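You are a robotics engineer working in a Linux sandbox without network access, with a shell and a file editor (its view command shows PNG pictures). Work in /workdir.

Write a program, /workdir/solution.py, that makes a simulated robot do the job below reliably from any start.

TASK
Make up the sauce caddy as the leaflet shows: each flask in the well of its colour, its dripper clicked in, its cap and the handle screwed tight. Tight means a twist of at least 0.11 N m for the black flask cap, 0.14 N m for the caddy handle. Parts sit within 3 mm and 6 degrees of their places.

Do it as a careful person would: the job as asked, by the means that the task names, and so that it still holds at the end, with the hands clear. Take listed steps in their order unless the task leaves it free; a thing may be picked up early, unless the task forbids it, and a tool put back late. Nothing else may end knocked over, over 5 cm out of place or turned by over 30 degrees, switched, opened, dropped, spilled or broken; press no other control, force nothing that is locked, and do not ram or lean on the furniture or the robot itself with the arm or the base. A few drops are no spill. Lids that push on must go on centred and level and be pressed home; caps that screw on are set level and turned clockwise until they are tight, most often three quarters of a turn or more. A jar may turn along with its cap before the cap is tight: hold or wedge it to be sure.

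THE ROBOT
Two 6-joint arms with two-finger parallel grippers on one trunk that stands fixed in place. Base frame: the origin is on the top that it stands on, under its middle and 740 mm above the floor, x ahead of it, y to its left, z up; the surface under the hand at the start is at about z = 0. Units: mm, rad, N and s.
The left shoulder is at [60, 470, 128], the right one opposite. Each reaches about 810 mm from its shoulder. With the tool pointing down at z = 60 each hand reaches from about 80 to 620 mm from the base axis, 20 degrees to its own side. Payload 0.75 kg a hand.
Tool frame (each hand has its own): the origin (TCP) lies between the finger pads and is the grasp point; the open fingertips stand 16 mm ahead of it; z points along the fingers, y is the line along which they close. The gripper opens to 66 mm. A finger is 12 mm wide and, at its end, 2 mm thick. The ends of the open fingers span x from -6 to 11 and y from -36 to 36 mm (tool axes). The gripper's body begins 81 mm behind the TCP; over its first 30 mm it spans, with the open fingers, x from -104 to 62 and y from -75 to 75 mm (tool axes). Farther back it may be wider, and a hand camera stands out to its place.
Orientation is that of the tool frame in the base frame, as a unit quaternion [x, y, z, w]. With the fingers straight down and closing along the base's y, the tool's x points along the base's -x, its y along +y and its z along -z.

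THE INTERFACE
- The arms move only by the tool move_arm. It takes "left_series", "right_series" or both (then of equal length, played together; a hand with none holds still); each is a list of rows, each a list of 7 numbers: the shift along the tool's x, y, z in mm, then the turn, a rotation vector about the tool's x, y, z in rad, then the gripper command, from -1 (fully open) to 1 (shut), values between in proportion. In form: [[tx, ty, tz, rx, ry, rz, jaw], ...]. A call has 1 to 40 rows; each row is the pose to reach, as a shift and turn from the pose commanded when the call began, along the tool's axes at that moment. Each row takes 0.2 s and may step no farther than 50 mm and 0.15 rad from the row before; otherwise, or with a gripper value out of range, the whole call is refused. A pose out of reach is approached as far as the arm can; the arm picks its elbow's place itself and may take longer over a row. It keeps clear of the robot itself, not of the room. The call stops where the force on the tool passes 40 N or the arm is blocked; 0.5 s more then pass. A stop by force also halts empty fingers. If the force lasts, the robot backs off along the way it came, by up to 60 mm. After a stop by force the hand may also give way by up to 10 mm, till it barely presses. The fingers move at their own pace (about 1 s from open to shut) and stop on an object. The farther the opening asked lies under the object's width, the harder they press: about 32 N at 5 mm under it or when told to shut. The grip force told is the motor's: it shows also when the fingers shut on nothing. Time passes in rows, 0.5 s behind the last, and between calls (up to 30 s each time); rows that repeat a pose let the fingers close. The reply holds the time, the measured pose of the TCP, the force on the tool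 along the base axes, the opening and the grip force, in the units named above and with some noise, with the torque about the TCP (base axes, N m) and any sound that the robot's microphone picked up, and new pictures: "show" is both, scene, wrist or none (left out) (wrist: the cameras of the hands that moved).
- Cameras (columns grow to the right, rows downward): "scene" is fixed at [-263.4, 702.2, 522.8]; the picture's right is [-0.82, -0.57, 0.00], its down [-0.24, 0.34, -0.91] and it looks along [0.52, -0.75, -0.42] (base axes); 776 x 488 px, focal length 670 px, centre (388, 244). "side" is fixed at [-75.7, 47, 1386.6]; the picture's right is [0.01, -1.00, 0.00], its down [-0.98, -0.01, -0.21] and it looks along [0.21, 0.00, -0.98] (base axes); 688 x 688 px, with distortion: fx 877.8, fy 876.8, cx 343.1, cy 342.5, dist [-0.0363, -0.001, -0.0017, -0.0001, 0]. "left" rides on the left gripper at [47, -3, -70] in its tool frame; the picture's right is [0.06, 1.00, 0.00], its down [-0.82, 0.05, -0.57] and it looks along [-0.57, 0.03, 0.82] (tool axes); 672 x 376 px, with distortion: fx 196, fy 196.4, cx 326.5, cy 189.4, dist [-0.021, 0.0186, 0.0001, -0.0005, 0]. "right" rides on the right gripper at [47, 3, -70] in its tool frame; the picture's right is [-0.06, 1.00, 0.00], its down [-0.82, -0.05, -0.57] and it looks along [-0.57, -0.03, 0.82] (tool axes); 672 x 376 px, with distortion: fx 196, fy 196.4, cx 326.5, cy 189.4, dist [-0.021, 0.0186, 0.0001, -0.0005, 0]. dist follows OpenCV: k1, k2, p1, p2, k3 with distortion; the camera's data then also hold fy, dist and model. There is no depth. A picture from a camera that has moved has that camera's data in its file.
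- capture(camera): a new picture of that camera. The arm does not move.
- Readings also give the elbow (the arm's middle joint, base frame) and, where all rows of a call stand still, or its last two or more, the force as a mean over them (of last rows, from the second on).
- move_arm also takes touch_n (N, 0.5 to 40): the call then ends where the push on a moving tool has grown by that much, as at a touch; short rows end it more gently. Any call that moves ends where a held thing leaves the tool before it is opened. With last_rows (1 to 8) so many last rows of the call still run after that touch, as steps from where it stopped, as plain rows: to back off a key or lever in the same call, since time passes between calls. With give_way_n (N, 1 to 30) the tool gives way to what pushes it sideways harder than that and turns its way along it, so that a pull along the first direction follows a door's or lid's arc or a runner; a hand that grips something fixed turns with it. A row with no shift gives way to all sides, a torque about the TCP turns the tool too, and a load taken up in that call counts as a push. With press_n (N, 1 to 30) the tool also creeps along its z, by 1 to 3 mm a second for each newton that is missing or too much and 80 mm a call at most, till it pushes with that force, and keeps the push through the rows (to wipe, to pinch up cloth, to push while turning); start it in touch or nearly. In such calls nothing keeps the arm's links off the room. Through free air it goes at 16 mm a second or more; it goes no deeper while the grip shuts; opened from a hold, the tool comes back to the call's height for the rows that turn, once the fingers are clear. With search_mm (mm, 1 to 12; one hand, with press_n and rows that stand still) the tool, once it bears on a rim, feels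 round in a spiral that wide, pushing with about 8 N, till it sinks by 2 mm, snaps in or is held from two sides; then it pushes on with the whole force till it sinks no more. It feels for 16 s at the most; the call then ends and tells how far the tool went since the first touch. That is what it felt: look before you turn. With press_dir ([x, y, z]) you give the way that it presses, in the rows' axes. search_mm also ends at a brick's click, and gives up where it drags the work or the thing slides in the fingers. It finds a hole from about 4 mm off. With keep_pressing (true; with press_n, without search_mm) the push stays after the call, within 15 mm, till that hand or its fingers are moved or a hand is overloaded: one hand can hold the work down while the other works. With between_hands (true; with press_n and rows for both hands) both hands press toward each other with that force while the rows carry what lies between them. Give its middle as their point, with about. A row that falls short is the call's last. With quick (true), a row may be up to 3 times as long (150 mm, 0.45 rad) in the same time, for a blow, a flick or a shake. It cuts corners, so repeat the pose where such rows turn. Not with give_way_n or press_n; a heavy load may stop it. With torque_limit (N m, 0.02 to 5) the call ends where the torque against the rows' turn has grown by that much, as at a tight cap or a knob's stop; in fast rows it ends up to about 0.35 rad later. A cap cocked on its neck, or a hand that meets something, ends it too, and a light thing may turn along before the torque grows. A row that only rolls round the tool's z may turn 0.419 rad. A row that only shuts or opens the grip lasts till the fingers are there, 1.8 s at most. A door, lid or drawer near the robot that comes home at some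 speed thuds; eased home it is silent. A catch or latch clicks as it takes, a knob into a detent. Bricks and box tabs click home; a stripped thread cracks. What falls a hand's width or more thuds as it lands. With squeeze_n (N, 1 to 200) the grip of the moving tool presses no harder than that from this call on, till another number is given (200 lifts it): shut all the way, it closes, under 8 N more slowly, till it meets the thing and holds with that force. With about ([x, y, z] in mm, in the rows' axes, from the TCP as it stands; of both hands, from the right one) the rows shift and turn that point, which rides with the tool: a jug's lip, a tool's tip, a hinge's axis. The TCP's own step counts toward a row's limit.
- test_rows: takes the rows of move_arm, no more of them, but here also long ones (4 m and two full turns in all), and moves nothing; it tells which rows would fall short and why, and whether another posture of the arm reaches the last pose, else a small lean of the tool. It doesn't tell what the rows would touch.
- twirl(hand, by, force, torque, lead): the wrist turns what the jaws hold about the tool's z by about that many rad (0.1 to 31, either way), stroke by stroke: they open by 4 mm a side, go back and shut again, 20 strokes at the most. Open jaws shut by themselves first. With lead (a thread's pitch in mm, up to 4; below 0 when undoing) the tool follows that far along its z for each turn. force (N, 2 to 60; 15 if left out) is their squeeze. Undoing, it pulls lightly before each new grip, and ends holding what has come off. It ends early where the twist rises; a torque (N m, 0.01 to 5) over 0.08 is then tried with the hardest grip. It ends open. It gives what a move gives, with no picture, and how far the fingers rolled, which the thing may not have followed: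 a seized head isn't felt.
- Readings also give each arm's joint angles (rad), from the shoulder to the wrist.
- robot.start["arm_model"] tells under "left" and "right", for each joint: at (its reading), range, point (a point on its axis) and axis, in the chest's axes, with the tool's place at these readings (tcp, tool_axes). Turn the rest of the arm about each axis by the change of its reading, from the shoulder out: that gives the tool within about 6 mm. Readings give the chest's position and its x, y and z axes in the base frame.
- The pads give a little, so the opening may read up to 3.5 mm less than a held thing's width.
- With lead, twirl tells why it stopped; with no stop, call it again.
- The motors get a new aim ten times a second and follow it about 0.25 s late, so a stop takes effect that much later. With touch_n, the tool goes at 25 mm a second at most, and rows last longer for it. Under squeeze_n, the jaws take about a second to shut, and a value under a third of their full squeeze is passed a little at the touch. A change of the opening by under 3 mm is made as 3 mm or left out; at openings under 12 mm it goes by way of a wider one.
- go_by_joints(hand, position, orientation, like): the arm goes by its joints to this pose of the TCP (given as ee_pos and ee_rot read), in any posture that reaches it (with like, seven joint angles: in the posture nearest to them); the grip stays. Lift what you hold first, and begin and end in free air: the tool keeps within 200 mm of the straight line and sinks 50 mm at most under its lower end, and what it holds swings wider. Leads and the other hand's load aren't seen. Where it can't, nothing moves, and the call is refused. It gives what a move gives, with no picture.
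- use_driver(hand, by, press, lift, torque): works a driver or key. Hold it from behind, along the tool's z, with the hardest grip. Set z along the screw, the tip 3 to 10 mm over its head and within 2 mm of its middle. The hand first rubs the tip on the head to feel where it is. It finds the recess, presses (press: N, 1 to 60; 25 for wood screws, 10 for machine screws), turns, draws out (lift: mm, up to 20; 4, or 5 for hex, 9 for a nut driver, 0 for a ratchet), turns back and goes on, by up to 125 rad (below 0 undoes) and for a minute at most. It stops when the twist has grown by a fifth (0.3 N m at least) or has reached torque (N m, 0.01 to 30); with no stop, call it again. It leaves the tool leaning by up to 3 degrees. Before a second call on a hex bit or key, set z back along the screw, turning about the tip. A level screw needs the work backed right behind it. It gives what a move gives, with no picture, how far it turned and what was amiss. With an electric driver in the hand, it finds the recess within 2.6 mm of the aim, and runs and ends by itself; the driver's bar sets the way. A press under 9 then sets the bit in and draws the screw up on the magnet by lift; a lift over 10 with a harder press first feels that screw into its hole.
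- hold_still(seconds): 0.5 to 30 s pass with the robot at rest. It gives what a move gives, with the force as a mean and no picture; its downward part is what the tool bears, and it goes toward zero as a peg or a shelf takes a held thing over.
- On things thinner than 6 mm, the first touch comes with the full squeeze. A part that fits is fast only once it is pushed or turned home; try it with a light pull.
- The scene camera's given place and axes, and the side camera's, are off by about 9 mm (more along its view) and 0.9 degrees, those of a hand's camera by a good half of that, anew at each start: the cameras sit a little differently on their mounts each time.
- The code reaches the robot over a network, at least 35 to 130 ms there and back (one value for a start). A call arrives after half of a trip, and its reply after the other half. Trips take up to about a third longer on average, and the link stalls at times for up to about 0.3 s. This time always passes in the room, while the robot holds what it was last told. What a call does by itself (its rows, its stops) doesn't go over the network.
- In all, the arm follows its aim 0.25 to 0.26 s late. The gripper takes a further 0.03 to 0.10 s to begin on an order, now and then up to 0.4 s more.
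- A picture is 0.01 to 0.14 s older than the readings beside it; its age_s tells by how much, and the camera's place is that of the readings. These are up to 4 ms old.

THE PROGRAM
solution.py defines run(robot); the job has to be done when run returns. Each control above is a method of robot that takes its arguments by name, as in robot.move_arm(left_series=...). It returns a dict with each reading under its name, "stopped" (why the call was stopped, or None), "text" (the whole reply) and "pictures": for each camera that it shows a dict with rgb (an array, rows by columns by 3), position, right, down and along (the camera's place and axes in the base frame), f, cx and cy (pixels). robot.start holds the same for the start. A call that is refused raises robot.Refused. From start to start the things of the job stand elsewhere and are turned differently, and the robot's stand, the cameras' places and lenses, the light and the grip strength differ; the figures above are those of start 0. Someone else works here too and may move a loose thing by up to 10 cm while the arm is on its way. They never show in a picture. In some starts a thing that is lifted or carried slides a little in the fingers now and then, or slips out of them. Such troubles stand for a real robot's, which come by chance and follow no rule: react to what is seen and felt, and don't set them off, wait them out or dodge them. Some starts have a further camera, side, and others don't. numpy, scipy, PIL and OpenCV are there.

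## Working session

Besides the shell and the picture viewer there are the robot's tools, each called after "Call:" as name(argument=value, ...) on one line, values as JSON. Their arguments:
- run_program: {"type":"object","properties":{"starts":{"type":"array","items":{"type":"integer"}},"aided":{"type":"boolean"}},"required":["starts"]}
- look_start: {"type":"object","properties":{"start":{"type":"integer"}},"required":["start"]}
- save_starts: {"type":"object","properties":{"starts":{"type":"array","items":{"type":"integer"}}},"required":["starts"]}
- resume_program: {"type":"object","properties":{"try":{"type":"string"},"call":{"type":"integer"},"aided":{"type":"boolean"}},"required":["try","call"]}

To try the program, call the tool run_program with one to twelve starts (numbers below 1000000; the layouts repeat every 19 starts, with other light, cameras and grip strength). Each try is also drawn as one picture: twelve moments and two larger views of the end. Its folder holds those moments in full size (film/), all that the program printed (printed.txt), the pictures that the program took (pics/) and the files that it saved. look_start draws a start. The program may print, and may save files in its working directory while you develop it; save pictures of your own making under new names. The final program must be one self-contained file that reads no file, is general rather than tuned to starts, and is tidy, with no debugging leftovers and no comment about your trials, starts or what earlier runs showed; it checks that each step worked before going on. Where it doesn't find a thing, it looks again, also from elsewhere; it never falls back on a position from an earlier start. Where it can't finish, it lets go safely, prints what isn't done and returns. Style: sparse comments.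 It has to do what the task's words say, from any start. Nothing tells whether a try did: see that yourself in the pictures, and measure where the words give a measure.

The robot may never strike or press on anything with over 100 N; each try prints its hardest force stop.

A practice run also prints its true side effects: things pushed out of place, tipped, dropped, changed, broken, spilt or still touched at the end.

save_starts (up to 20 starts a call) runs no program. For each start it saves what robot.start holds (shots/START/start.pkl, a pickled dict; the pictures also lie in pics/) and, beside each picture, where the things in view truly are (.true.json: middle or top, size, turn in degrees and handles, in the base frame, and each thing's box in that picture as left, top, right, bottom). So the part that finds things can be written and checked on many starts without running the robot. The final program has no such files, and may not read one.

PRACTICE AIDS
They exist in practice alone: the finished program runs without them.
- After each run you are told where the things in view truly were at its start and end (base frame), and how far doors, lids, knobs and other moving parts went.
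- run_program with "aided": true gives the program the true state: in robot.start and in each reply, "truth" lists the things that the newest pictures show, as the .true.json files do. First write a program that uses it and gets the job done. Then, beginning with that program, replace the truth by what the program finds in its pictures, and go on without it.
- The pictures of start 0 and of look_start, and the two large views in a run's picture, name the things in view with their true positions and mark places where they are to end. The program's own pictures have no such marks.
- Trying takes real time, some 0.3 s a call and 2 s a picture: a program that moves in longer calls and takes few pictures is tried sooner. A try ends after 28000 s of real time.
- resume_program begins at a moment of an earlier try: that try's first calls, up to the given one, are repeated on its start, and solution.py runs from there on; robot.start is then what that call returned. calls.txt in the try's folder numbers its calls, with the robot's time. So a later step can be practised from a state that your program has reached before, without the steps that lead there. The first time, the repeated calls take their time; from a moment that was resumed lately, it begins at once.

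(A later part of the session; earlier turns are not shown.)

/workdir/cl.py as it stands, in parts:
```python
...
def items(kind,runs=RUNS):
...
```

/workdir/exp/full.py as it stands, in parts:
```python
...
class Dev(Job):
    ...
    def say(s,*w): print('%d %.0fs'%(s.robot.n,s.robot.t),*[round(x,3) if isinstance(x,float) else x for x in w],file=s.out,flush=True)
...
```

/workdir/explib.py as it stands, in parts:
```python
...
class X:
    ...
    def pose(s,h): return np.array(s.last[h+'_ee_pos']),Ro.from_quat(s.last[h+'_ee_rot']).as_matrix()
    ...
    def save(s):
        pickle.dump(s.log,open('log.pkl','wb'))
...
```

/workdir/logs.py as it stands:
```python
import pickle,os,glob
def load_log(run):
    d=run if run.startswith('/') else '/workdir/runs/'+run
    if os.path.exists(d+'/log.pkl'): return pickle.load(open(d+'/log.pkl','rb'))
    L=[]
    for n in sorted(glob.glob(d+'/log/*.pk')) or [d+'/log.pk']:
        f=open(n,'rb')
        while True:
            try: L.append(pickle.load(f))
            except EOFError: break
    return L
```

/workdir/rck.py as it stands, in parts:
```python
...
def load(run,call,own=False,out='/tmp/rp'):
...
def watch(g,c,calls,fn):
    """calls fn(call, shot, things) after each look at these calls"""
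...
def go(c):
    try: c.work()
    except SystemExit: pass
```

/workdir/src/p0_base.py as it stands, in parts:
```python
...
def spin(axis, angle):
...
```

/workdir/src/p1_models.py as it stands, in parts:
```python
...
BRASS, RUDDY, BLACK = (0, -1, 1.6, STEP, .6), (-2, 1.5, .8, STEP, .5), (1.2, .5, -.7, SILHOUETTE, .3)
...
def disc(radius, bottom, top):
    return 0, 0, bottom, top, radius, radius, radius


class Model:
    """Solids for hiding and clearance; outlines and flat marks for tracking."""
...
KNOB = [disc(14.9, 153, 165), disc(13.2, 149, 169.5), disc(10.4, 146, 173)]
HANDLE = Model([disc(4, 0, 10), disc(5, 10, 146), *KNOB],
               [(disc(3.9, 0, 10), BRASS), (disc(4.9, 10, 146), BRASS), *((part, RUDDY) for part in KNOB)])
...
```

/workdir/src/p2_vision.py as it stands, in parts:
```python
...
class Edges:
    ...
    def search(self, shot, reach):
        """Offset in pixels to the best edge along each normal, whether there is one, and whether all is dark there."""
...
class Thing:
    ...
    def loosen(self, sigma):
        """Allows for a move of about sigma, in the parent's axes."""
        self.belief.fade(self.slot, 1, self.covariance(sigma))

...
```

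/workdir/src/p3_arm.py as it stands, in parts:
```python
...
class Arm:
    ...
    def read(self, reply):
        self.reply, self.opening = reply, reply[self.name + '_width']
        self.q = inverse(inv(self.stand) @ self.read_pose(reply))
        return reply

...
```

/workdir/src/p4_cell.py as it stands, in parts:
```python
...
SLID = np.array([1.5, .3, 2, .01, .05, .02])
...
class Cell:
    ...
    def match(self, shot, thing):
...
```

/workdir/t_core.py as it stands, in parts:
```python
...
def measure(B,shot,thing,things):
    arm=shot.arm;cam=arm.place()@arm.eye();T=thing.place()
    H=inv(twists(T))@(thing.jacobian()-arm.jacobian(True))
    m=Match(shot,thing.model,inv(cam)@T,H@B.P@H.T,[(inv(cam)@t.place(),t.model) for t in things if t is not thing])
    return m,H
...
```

View /tmp/m.png

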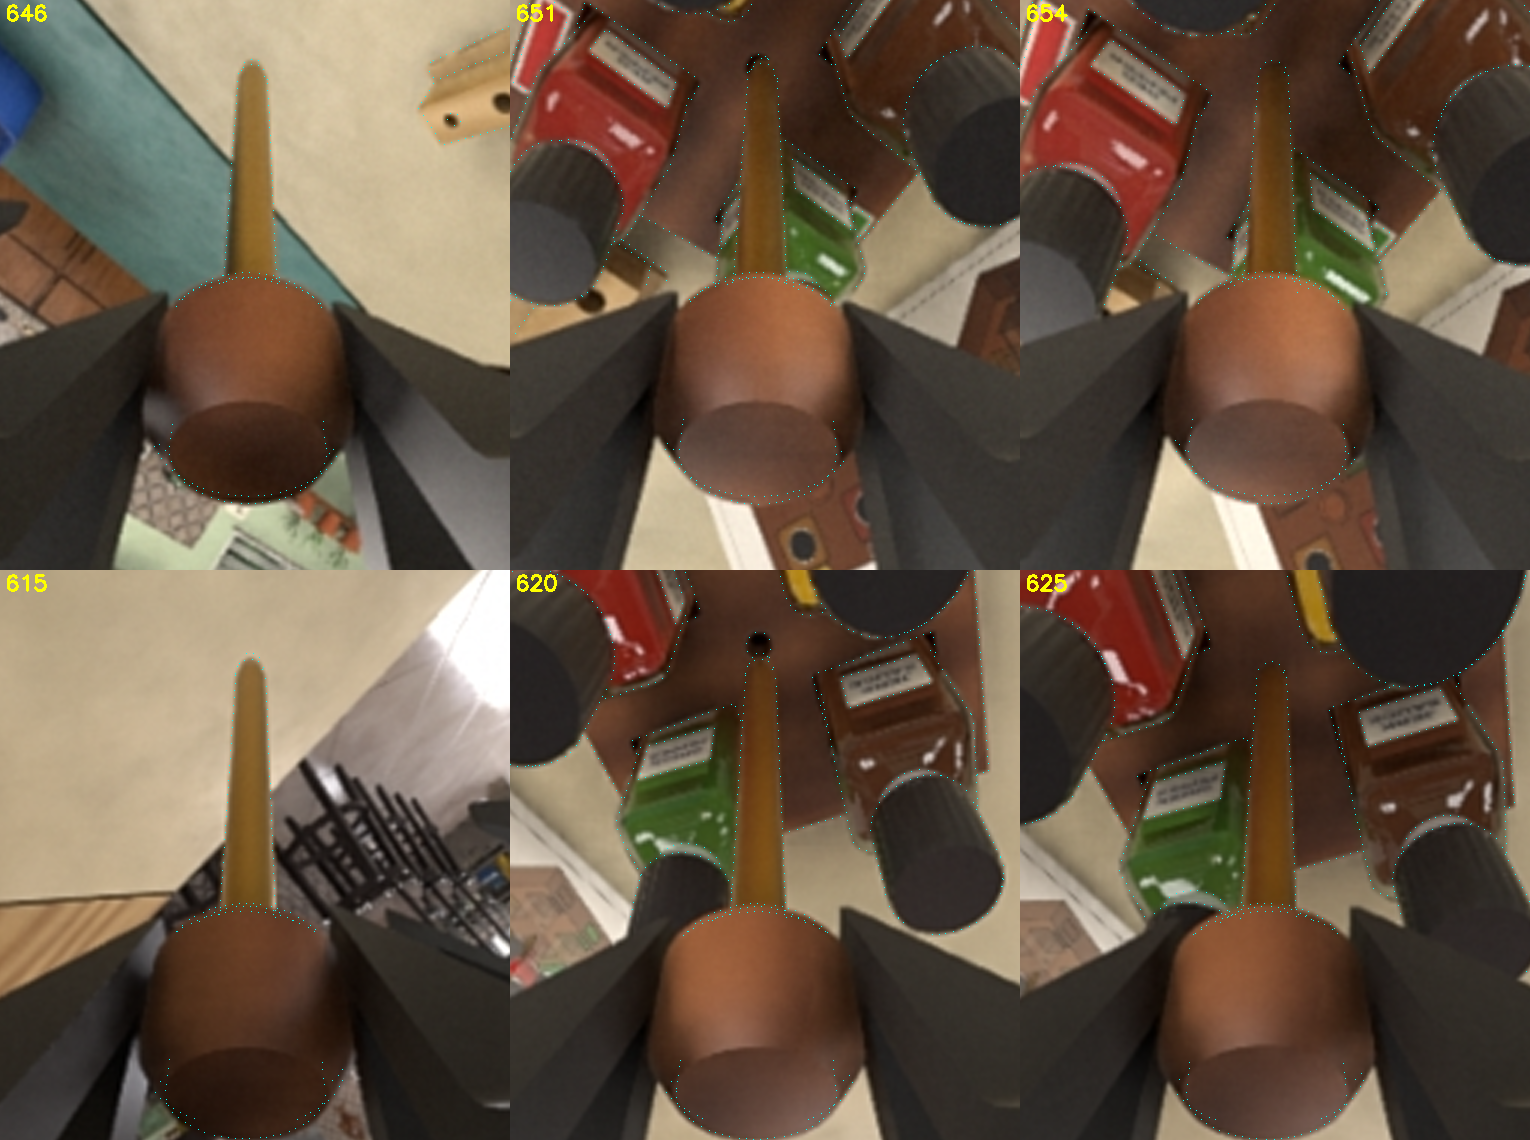

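```bash
cd /workdir && grep -h -B3 sunk runs/03[178]*/say.txt | grep 'mate handle' | sed -E 's/.*\] \[ *[-0-9.]+ +[-0-9.]+ +([-0-9.]+) *\] \[.*/\1/' | tr '\n' ' '; echo; show(){ n=$(grep -m1 "mate.* $2 $3 " runs/$1/say.txt | cut -d' ' -f1); awk -v a=$((n-$4)) -v b=$((n+1)) '$1>=a && $1<=b' runs/$1/say.txt | grep -E "look [0-9.]+ (SLACK [0-9.]+ )?$5[a-z ]* n[^|]*$|mate|fetch" | cut -c1-110 | sed -E 's/ +/ /g;s/ [0-9]+s / /'; echo; }; show 037_start101 dripper 7 62 drippe; show 037_start101 cap 12 100 cap | head -34; show 036_start81 dripper 7 58 drippe | grep look;  show 037_start113 flask 6 48 '(red|gre|bro|yel)'
```

```text
-4.16 -5.21 -4.09 -4.67 -4.38 -5.02 -5.27 -5.35 -4.29 -5.12 -6.33 -6.01 -5.79 -5.57 -6.78 -3.05 -3.11 -4.39 -5.48 -6.76 -4.43 -4.81 -5.81 -5.29 -5.67 -7.01 -6.37 
167 look 0.80 drippe n82 0.80 su4 [ 1.1 1.8 -0.4]
169 look 0.80 drippe n81 0.80 su1 [-0.3 -0.3 -0.2]
171 look 0.77 drippe n81 0.77 su0 [-0.1 -0.1 0. ]
173 look 0.56 drippe n82 0.56 su0 [-0. -0. 0.1]
178 mate dripper 0 [ 0.15 -0.23 2.28] [0.58 2.26 0.09] [3.7 7.3 5.3]
179 mate dripper 0 [ 0.15 -0.23 2.28] [ 1.76 4.76 -0.09] [4.1 8.4 7.6]
181 look 0.82 drippe n80 0.82 su0 [ 0. -0. 0.1]
185 mate dripper 1 [ 0.34 -0.15 4.84] [1.47 1.8 0.05] [1.8 3.9 7.1]
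187 look 0.67 drippe n81 0.67 su0 [-0.1 0. 0.1]
191 mate dripper 2 [-0.22 0.4 2.67] [ 1.34 2.05 -0.1 ] [3.8 9. 8.6]
193 look 0.72 drippe n81 0.72 su0 [-0.1 -0. 0. ]
201 mate dripper 3 [ 1.64 -0.23 4.33] [ 2.29 2.35 -0.07] [0.9 1.1 5.2]
202 mate dripper 3 [ 1.64 -0.23 4.33] [ 2.95 3.36 -0.56] [4.6 7.6 8.7]
204 look 0.69 drippe n81 0.69 su0 [-0. -0. 0.1]
206 mate dripper 4 [-0.76 -0.29 3.03] [-0.02 1.77 -0.15] [2.7 3.5 4.3]
207 mate dripper 4 [-0.76 -0.29 3.03] [-0.48 3.84 -0.35] [2.6 5.8 7.6]
209 look 0.75 drippe n81 0.75 su1 [ 0.1 -0.1 0.1]
211 mate dripper 5 [ 0.24 -0.67 6.1 ] [ 1.54 1.4 -0.41] [ 0.2 -0.4 4.3]
212 mate dripper 5 [ 0.24 -0.67 6.1 ] [ 3.23 3.83 -0.39] [3.5 7.2 8.3]
214 look 0.83 drippe n81 0.83 su2 [-0.2 -0. 0.1]
218 mate dripper 6 [-0.58 1.67 3.53] [ 1.01 3.93 -0.15] [3.2 5.1 7.2]
220 look 0.65 drippe n81 0.65 su0 [-0. -0. 0.1]
224 mate dripper 7 [-0.56 -1.24 6.26] [-0.35 -1.03 -2.27] [2. 2.3 2.5]
225 mate dripper 7 [-0.56 -1.24 6.26] [-0.12 -0.48 -3.47] [0.4 1.9 2.3]

313 look 0.71 cap n65 0.71 su1 [ 0.1 -0. -0.1]
320 mate cap 1 [0.31 0.16 2.25] [0.6 1.41 1.86] [ 5.6 11.5 7.2]
322 look 0.73 cap n66 0.73 su0 [ 0. 0. -0.1]
327 mate cap 2 [-0.34 0.34 3.96] [0.3 0.95 1.77] [ 4.9 10.7 6.2]
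329 look 0.71 cap n65 0.71 su1 [ 0. 0. -0.2]
334 mate cap 3 [0.69 0.31 1.73] [0.78 1.04 1.73] [ 6.6 12.3 6. ]
336 look 1.00 SLACK 1.5 cap n66 1.00 su9 [-0.5 0.8 -2.1]
344 mate cap 4 [-1.8 -0.05 3.27] [-1.38 1.19 -1.19] [2.3 4. 5.7]
346 look 0.65 cap n66 0.65 su0 [-0.1 0.1 -0. ]
354 mate cap 5 [0.76 0.65 4.82] [ 1.14 0.42 -1.76] [-3.2 -7.2 3.4]
355 mate cap 5 [0.76 0.65 4.82] [ 0.98 1.2 -1.36] [-2.3 -3.5 4.1]
357 look 0.82 SLACK 1.5 cap n65 0.82 su6 [ 0.5 -0.8 1.7]
365 mate cap 6 [-1.31 0.69 3.23] [-0.77 1.53 -0.16] [ 3.9 10.4 5.2]
366 mate cap 6 [-1.31 0.69 3.23] [-0.48 1.75 -0.04] [0.3 0.7 7.7]
368 look 0.70 cap n66 0.70 su2 [ 0.1 -0. -0.2]
372 mate cap 7 [-0.29 -1.76 5.03] [0.34 0.03 0.05] [4.6 8.9 1.9]
373 mate cap 7 [-0.29 -1.76 5.03] [-0.15 1.32 -0.45] [0.3 2.4 7.2]
375 look 0.70 cap n65 0.70 su1 [ 0. 0. -0.2]
379 mate cap 8 [1.05 1.09 4.14] [1.71 2.05 0.86] [-2.5 -3.2 5.2]
380 mate cap 8 [1.05 1.09 4.14] [2.22 2.28 0.88] [-3.6 -5.7 7.3]
382 look 0.72 cap n65 0.72 su0 [ 0. 0. -0.1]
390 mate cap 9 [0.5 0.22 4.71] [0.06 2.07 0.03] [4.9 9.6 6.7]
392 look 0.68 cap n66 0.68 su0 [ 0. -0. -0.]
398 mate cap 10 [ 0.43 -1.87 1.57] [0.84 0.52 1.5 ] [2.5 5. 7.8]
400 look 0.81 SLACK 1.5 cap n67 0.81 su4 [-0.4 0.5 -1.4]
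405 mate cap 11 [0.64 1.13 4.89] [ 0.18 2.46 -1.5 ] [2. 5.2 5.1]
406 mate cap 11 [0.64 1.13 4.89] [ 0.2 3.65 -0.96] [3.2 5.5 7.5]
408 look 0.88 cap n64 0.88 su12 [-0. -0. 0.6]
412 mate cap 12 [-1.12 -1.01 4.82] [-0.32 0.42 -1.84] [-0.6 -1.7 3.9]
413 mate cap 12 [-1.12 -1.01 4.82] [-0.92 -0.67 -7.96] [-4.3 -7.7 1.2]

300 look 0.88 drippe n90 0.88 su0 [ 0.3 -0.8 -0. ]
302 look 0.80 drippe n89 0.80 su0 [-0. -0.1 0. ]
304 look 0.71 drippe n90 0.71 su0 [0. 0. 0.]
306 look 0.69 drippe n90 0.69 su0 [-0. 0. 0.]
313 look 0.75 drippe n91 0.75 su0 [ 0. -0. -0.]
323 look 0.73 drippe n91 0.73 su0 [ 0. 0. -0.]
327 look 0.71 drippe n89 0.71 su0 [-0. -0. -0.]
333 look 0.71 drippe n90 0.71 su0 [-0. 0. 0.]
337 look 0.75 drippe n91 0.75 su0 [ 0. -0. -0.]
341 look 0.71 drippe n89 0.71 su0 [-0. 0. -0.]
347 look 0.72 drippe n90 0.72 su0 [-0. 0. 0.]
98 look 0.91 yellow n252 0.91 su0 [ 0.1 -0.5 -0. ]
102 fetch red flask caddy 0.708 ('left', np.float64(10.000000000000028))
105 look 0.87 red fl n187 0.87 su1 [-0.8 0.1 -0.1]
107 look 0.89 red fl n290 0.89 su2 [-0.3 -0.1 -0.5]
111 look 0.92 red fl n274 0.92 su1 [ 0. -0.2 -0.2]
113 look 0.92 red fl n274 0.92 su0 [ 0.1 0.2 -0. ]
115 look 0.54 SLACK 1.5 red fl n279 0.54 su4 [-4.9 -0.7 -0.9]
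117 look 0.58 red fl n279 0.58 su2 [ 0.6 -0.1 -0.3]
119 mate red flask 0 [-0.09 -0.55 5.07] [ 0.37 -1.58 4.06] [ 0.9 2.3 15.5]
121 look 0.55 red fl n277 0.55 su1 [ 0.3 -0.1 -0.1]
123 mate red flask 1 [0.29 0.47 4.24] [ 0.77 -0.86 4.03] [ 0.5 3.2 15.3]
125 look 0.55 red fl n278 0.55 su1 [ 0.2 -0. -0.1]
127 mate red flask 2 [ 0.09 -0.17 4.21] [ 1.28 -2.42 3.92] [ 0.3 3.2 15.6]
129 look 0.55 red fl n277 0.55 su0 [ 0.1 -0. -0.1]
131 mate red flask 3 [ 0.13 -0.12 4.99] [ 1.19 -2.02 4.05] [-0.9 1.8 14.9]
133 look 0.55 red fl n277 0.55 su0 [ 0.1 -0. -0. ]
135 mate red flask 4 [-0.23 -0.35 4.75] [ 0.71 -1.91 3.94] [-1.1 5.2 14. ]
137 look 0.48 red fl n277 0.48 su0 [ 0.1 -0. -0.1]
142 mate red flask 5 [ 1.08 -1. 4.08] [ 1.46 -1.86 3.86] [-0.5 3.5 15.3]
144 look 0.54 red fl n275 0.54 su0 [ 0.1 -0. -0. ]
146 mate red flask 6 [-0.54 0.6 3.93] [-0.26 1.65 -5.56] [ 1.6 -1.4 1.1]
147 look 0.61 red fl n249 0.61 su1 [ 1.1 -0. -0.4]
```

```bash
cd /workdir && cat > t_sh.py <<'E'
import glob,re,sys,numpy as np
D={};S=[]
for f in sorted(sum([glob.glob('runs/%s*/say.txt'%a) for a in sys.argv[1:]],[])):
    L=open(f).read().split('\n');last=[]
    for l in L:
        m=re.match(r'(\d+) \d+s +look ([0-9.]+) (SLACK [0-9.]+ )?([a-z ]+?) +n\d+ [0-9.]+ su(\d+) (\[[^|]*)$',l)
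        if m: last.append(m.groups())
        if ' fetch ' in l or ' OK ' in l: last=[]
        m=re.match(r'\d+ \d+s mate ([a-z ]+) 0 \[.*?\] \[(.*?)\]',l)
        if m and last:
            D.setdefault(m.group(1),[]).append(float(last[-1][1]))
            sl=[(x[0],x[1],x[2],x[4],x[5]) for x in last[2:] if x[2]]
            if sl: S.append((f[5:-8],m.group(1),[x[1] for x in last[2:]][-4:],sl[-1],m.group(2).split()[-1]))
            last=[]
for k,v in D.items(): print(k,len(v),np.percentile(v,[0,5,25,50,75]).round(2))
for s in S: print(*s)
E
python t_sh.py 031 036 037 038 | sed "s/'//g"
```

```text
brown flask 32 [0.58 0.63 0.69 0.73 0.77]
green flask 32 [0.55 0.61 0.64 0.68 0.74]
red flask 32 [0.51 0.58 0.63 0.7  0.74]
yellow flask 31 [0.59 0.6  0.68 0.75 0.78]
dripper 115 [0.51 0.61 0.73 0.79 0.83]
cap 112 [0.67 0.75 0.85 0.92 0.97]
handle 32 [0.54 0.56 0.62 0.72 0.75]
031_start59 cap [0.82, 0.78, 0.71, 0.94] (533, 0.94, SLACK 1.5 , 4, [-1.2 -2.1 -1.6]) -2.15
031_start60 brown flask [0.67, 0.69, 0.70, 0.73] (67, 0.70, SLACK 1.5 , 5, [ 0.4  1.8 -4.3]) -5.15
031_start62 dripper [0.64, 0.81] (232, 0.81, SLACK 0.8 , 2, [-0.2  0.3  1.1]) -5.47
031_start62 handle [0.85, 0.75, 0.84, 0.83] (634, 0.84, SLACK 6.0 , 0, [ 3.1 -4.9  2.7]) 2.94
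031_start66 cap [0.77, 0.78, 0.89, 0.95] (480, 0.89, SLACK 1.5 , 12, [ 0.2 -2.1 -4.2]) 1.25
031_start67 cap [0.98, 1.00, 0.85, 0.96] (413, 0.85, SLACK 1.5 , 2, [2.  1.1 1.4]) -6.14
031_start69 green flask [0.93, 0.62, 0.93, 0.67] (43, 0.62, SLACK 1.5 , 3, [ 2.  -0.2 -3.2]) -4.74
031_start70 dripper [1.00, 0.65, 0.59, 0.66] (176, 0.65, SLACK 0.8 , 3, [ 0.6 -1.  -0.9]) -6.81
031_start73 dripper [1.00, 0.76, 0.64, 0.81] (192, 0.81, SLACK 0.8 , 1, [-0.3  0.3  1. ]) -5.91
031_start74 yellow flask [0.92, 0.82, 0.91, 0.78] (42, 0.82, SLACK 1.5 , 2, [ 2.6 -0.9 -0.1]) -1.97
036_start81 brown flask [0.93, 0.66, 0.93, 0.72] (66, 0.66, SLACK 1.5 , 4, [ 2.7 -0.3 -2.6]) 3.01
036_start84 dripper [0.80, 0.74, 0.64, 0.81] (307, 0.81, SLACK 0.8 , 3, [0.2 0.1 1.6]) -4.96
036_start86 green flask [0.90, 0.75, 0.95, 0.74] (166, 0.75, SLACK 1.5 , 2, [0.2 0.9 2.5]) -4.05
036_start93 brown flask [0.87, 0.79, 0.76, 0.73] (130, 0.76, SLACK 1.5 , 3, [ 0.3  0.8 -3.5]) -4.46
037_start100 dripper [0.82, 0.82, 0.72, 0.84] (139, 0.84, SLACK 0.8 , 1, [-0.1  0.3  0.9]) -5.67
037_start100 dripper [1.00, 0.80, 0.84, 0.84] (194, 0.84, SLACK 0.8 , 1, [-0.   0.3  1. ]) -4.8
037_start101 red flask [0.80, 0.76, 0.76, 0.78] (90, 0.76, SLACK 1.5 , 6, [-1.6  0.3 -4.8]) -3.41
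037_start101 brown flask [1.00, 0.79, 0.58, 0.77] (115, 0.77, SLACK 1.5 , 4, [ 4.4 -0.6 -3.4]) -1.21
037_start101 dripper [0.94, 0.74, 0.79, 0.80] (275, 0.74, SLACK 0.8 , 2, [ 0.1 -0.1 -1.4]) -6.69
037_start101 cap [0.98, 0.80, 0.83, 0.73] (304, 0.83, SLACK 1.5 , 7, [ 0.6 -0.8 -0.6]) 2.21
037_start101 handle [0.85, 0.79, 0.69, 0.61] (806, 0.69, SLACK 1.5 , 2, [ 0.4  4.1 -1.1]) 1.42
037_start101 handle [0.81, 0.79, 0.69, 0.67] (1162, 0.69, SLACK 1.5 , 3, [ 2.3  0.9 -1.3]) 2.66
037_start103 handle [0.95, 0.78, 0.68, 0.70] (610, 0.89, SLACK 1.5 , 2, [-0.2  0.3 -1.4]) -6.78
037_start104 cap [0.82, 0.46, 0.73, 0.78] (407, 0.73, SLACK 1.5 , 3, [-0.2  0.8 -2.5]) -6.45
037_start105 green flask [1.00, 0.82, 0.78, 0.72] (71, 0.78, SLACK 1.5 , 1, [ 0.2  0.2 -2.1]) -3.91
037_start105 handle [0.80, 0.89, 0.78, 0.77] (643, 0.87, SLACK 1.5 , 1, [-1.7 -0.1  0.5]) 0.98
037_start107 handle [0.78, 0.87, 0.77, 0.71] (569, 0.85, SLACK 6.0 , 5, [-15.6   1.5  -1.2]) -5.48
037_start108 yellow flask [0.97, 0.83, 1.00, 0.72] (47, 0.83, SLACK 6.0 , 0, [-0.5 -0.3  1.1]) -7.94
037_start108 brown flask [0.78, 0.73, 0.59, 0.58] (147, 0.59, SLACK 1.5 , 1, [-1.1 -0.3 -2.2]) -5.96
037_start112 red flask [0.84, 0.78, 0.85, 0.67] (69, 0.78, SLACK 6.0 , 0, [ 1.2 -0.3  0.3]) -4.35
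037_start112 dripper [1.00, 0.78, 0.82, 0.82] (219, 0.82, SLACK 0.8 , 7, [ 0.8 -0.9 -1.9]) 0.69
037_start113 brown flask [1.00, 0.75, 0.70, 0.62] (65, 0.70, SLACK 1.5 , 5, [ 0.2  1.3 -4.2]) -5.08
037_start113 red flask [0.92, 0.92, 0.54, 0.58] (115, 0.54, SLACK 1.5 , 4, [-4.9 -0.7 -0.9]) 4.06
037_start113 dripper [1.00, 0.60, 0.71, 0.69] (189, 0.71, SLACK 0.8 , 10, [ 1.  -1.4 -2.2]) -5.37
037_start113 handle [0.81, 0.82, 0.78, 0.80] (566, 0.89, SLACK 1.5 , 2, [-5.5  0.3 -2. ]) -5.81
037_start99 dripper [0.91, 0.64, 0.74, 0.77] (140, 0.74, SLACK 0.8 , 11, [ 1.3 -1.4 -2.3]) -5.02
037_start99 dripper [0.80, 0.81, 0.71, 0.83] (228, 0.83, SLACK 0.8 , 3, [ 0.  -0.1  1.3]) -4.82
038_start101 red flask [0.83, 0.77, 0.76, 0.75] (87, 0.76, SLACK 1.5 , 1, [ 0.2  0.2 -1.7]) -4.57
038_start101 cap [0.96, 0.57, 0.83, 0.67] (280, 0.83, SLACK 1.5 , 7, [0.  0.7 1.5]) -0.26
038_start104 cap [0.82, 0.69, 0.76, 0.80] (402, 0.69, SLACK 1.5 , 18, [ 0.4  0.1 -2.9]) -4.88
```

```bash
cd /workdir && export OMP_NUM_THREADS=1 OPENBLAS_NUM_THREADS=1; ls -la runs/*/log.pk | awk '{print $5,$9}'; cat > t_tip.py <<'E'
from rck import *
import glob,re
for r in sys.argv[1:]:
    cks=sorted(int(f.split('/')[-1][:-3]) for f in glob.glob('/workdir/runs/%s/ck/*'%r))
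    S=open('/workdir/runs/%s/say.txt'%r).read()
    n=int(re.search(r'^(\d+) \d+s mate handle',S,re.M).group(1))
    g,c,L=load(r,max(k for k in cks if k<n));globals().update(g)
    calls=[k for k in range(n) if L[k][0]=='capture'][-3:]
    ROD=[(disc(4.9, 10, 146), BRASS), *((part, RUDDY) for part in KNOB)]
    models={'plain':HANDLE,'x6':Model(HANDLE.solids,6*[(disc(3.9,0,10),BRASS)]+ROD),'tip':Model(HANDLE.solids,[(disc(3.9,0,10),BRASS)],spacing=.6)}
    def fn(n,s,things):
        h=c.handle;sv=c.belief.save();base=h.local.copy()
        for name,m in models.items():
            o=[]
            for d in (-9,-6,-3,0,3,6,9):
                h.local=pose(R=spin(1,d/160))@base;h.loosen(SLID/2);h.model=m
                c.measure(s,[h]);o.append('%5.1f,%4.1f(%.2f)'%(*(h.local-base)[[0,2],3],h.share));c.belief.load(sv)
            print(r[4:],n,'%6s'%name,*o)
    watch(g,c,calls,fn);go(c);del L,c
E
python t_tip.py 038_start101 038_start104 038_start105
```

```text
4669215 runs/025_start38/log.pk
17776858 runs/026_start38/log.pk
40072040 runs/027_start38/log.pk
5810696 runs/028_start38/log.pk
32893808 runs/029_start38/log.pk
4943520 runs/030_start38/log.pk
32260214 runs/033_start71/log.pk
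31485973 runs/034_start60/log.pk
26881852 runs/035_start73/log.pk
start101 646  plain  -0.5,-0.1(0.79)  -0.3,-0.1(0.80)  -0.2,-0.1(0.79)  -0.0,-0.1(0.82)   0.1,-0.1(0.82)   0.3,-0.1(0.82)   0.4,-0.0(0.84)
start101 646     x6  -0.9,-0.0(0.82)  -0.8,-0.0(0.82)  -0.8,-0.0(0.83)  -0.7, 0.0(0.83)  -0.7, 0.1(0.83)  -0.6, 0.1(0.83)  -0.6, 0.2(0.84)
start101 646    tip  -1.8, 0.6(1.00)  -1.8, 0.4(1.00)  -1.8, 0.3(1.00)  -1.7, 0.3(1.00)  -1.7, 0.3(1.00)  -1.7, 0.4(1.00)  -1.6, 0.5(1.00)
start101 649  plain  -6.8, 0.8(0.71)  -0.2,-0.1(0.69)   0.1,-0.1(0.68)   2.2,-0.5(0.67)   1.7,-0.4(0.68)   2.9,-0.6(0.68)   3.5,-0.6(0.68)
start101 649     x6  -0.9,-0.0(0.72)  -0.9,-0.1(0.72)  -0.8,-0.0(0.72)   1.7,-0.5(0.71)   1.7,-0.5(0.71)   1.8,-0.4(0.71)   1.9,-0.4(0.72)
start101 649    tip  -2.8, 0.7(0.96)  -2.7, 0.5(0.96)  -2.7, 0.5(0.96)   1.2,-0.2(1.00)   1.2,-0.2(1.00)   1.2,-0.2(1.00)   1.2,-0.1(1.00)
start101 651  plain  -0.0,-0.1(0.69)  -5.2, 0.4(0.71)   2.2,-0.6(0.70)   2.6,-0.7(0.65)   2.7,-0.6(0.67)   3.6,-0.8(0.64)   3.6,-0.8(0.66)
start101 651     x6   1.6,-0.5(0.72)   1.6,-0.5(0.71)   1.7,-0.6(0.72)   1.8,-0.5(0.71)   1.9,-0.5(0.73)   2.0,-0.5(0.72)   2.1,-0.5(0.70)
start101 651    tip   0.4, 0.3(0.99)   0.4, 0.1(0.99)   0.4,-0.0(0.99)   0.5,-0.1(0.99)   0.5,-0.1(0.99)   0.5,-0.1(1.00)   0.5,-0.0(0.99)
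start104 753  plain  -2.4, 1.0(0.79)  -2.3, 1.0(0.79)  -2.1, 1.0(0.79)  -2.0, 1.0(0.79)  -1.8, 0.9(0.79)  -1.7, 0.9(0.79)  -1.3, 0.8(0.78)
start104 753     x6  -2.3, 1.0(0.82)  -2.3, 1.0(0.82)  -2.3, 1.0(0.81)  -2.3, 1.0(0.83)  -2.2, 1.1(0.83)  -2.2, 1.1(0.82)  -2.1, 1.2(0.83)
start104 753    tip  -2.6, 1.1(1.00)  -2.6, 1.0(1.00)  -2.6, 0.9(1.00)  -2.6, 0.9(1.00)  -2.6, 1.0(1.00)  -2.6, 1.1(1.00)  -2.5, 1.2(1.00)
start104 756  plain  -3.9, 1.4(0.65) -11.9, 3.9(0.69)  -3.4, 1.2(0.64)  -3.1, 1.2(0.64)  -2.9, 1.1(0.63)   5.3,-2.0(0.61)   5.5,-2.0(0.60)
start104 756     x6  -3.3, 1.2(0.69)  -3.3, 1.2(0.69)  -3.2, 1.2(0.70)  -3.2, 1.3(0.69)   3.2,-1.1(0.65)  -3.1, 1.3(0.71)   3.3,-1.1(0.66)
start104 756    tip  -4.5, 1.6(0.98)  -4.5, 1.5(0.99)  -4.5, 1.5(0.99)  -4.4, 1.5(0.99)  -4.4, 1.6(0.99)  -4.4, 1.8(0.99)  -4.4, 2.0(0.98)
start104 758  plain  -7.1, 2.4(0.59)  -9.9, 3.3(0.66)  -7.6, 2.6(0.55)  -1.8, 0.6(0.60)  -0.7, 0.4(0.56)   3.1,-1.0(0.57)   4.6,-1.8(0.58)
start104 758     x6  -3.4, 1.2(0.61)  -3.1, 1.1(0.63)  -3.2, 1.2(0.61)   1.0,-0.3(0.67)   1.0,-0.3(0.66)  -3.2, 1.4(0.62)   1.1,-0.1(0.67)
start104 758    tip   0.7, 0.1(1.00)   0.7,-0.1(1.00)   0.7,-0.3(1.00)   0.7,-0.3(1.00)   0.7,-0.4(1.00)   0.8,-0.3(1.00)   0.8,-0.2(1.00)
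start105 615  plain  -1.3,-0.1(0.87)  -1.1,-0.1(0.88)  -0.9,-0.2(0.88)  -0.6,-0.2(0.90)  -0.4,-0.2(0.88)  -0.2,-0.2(0.89)   0.1,-0.1(0.87)
start105 615     x6  -1.5,-0.0(0.90)  -1.5, 0.0(0.89)  -1.5, 0.0(0.90)  -1.4, 0.0(0.90)  -1.4, 0.1(0.91)  -1.3, 0.1(0.90)  -1.3, 0.2(0.90)
start105 615    tip  -2.5, 0.7(1.00)  -2.4, 0.5(1.00)  -2.4, 0.4(1.00)  -2.4, 0.4(1.00)  -2.3, 0.4(1.00)  -2.3, 0.5(1.00)  -2.3, 0.7(1.00)
start105 618  plain  -7.6, 1.0(0.74)  -1.3,-0.0(0.81)  -1.1,-0.0(0.80)  -0.5,-0.1(0.81)   0.2,-0.2(0.81)   4.7,-1.1(0.80)   5.0,-1.2(0.78)
start105 618     x6  -4.5, 0.6(0.78)  -1.9, 0.1(0.82)  -1.8, 0.1(0.82)  -1.8, 0.1(0.81)  -1.8, 0.2(0.81)  -1.7, 0.2(0.82)  -1.7, 0.3(0.82)
start105 618    tip  -3.1, 0.8(0.97)  -3.1, 0.6(0.97)  -3.0, 0.6(0.97)  -3.0, 0.5(0.96)   1.6,-0.4(1.00)   1.7,-0.4(1.00)   1.7,-0.3(1.00)
start105 620  plain  -8.1, 1.0(0.74)  -1.3,-0.0(0.79)  -1.0,-0.0(0.80)  -0.4,-0.1(0.80)   0.2,-0.2(0.82)   0.3,-0.2(0.82)   8.8,-2.1(0.75)
start105 620     x6  -7.7, 1.0(0.71)  -1.8, 0.2(0.83)  -1.7, 0.1(0.82)  -1.7, 0.2(0.84)  -1.7, 0.2(0.82)   6.9,-1.6(0.78)   6.9,-1.6(0.78)
start105 620    tip  -3.6, 0.8(1.00)  -3.6, 0.7(1.00)  -3.5, 0.6(1.00)   6.0,-1.1(1.00)   6.0,-1.2(1.00)   6.0,-1.3(1.00)   6.0,-1.3(1.00)
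```

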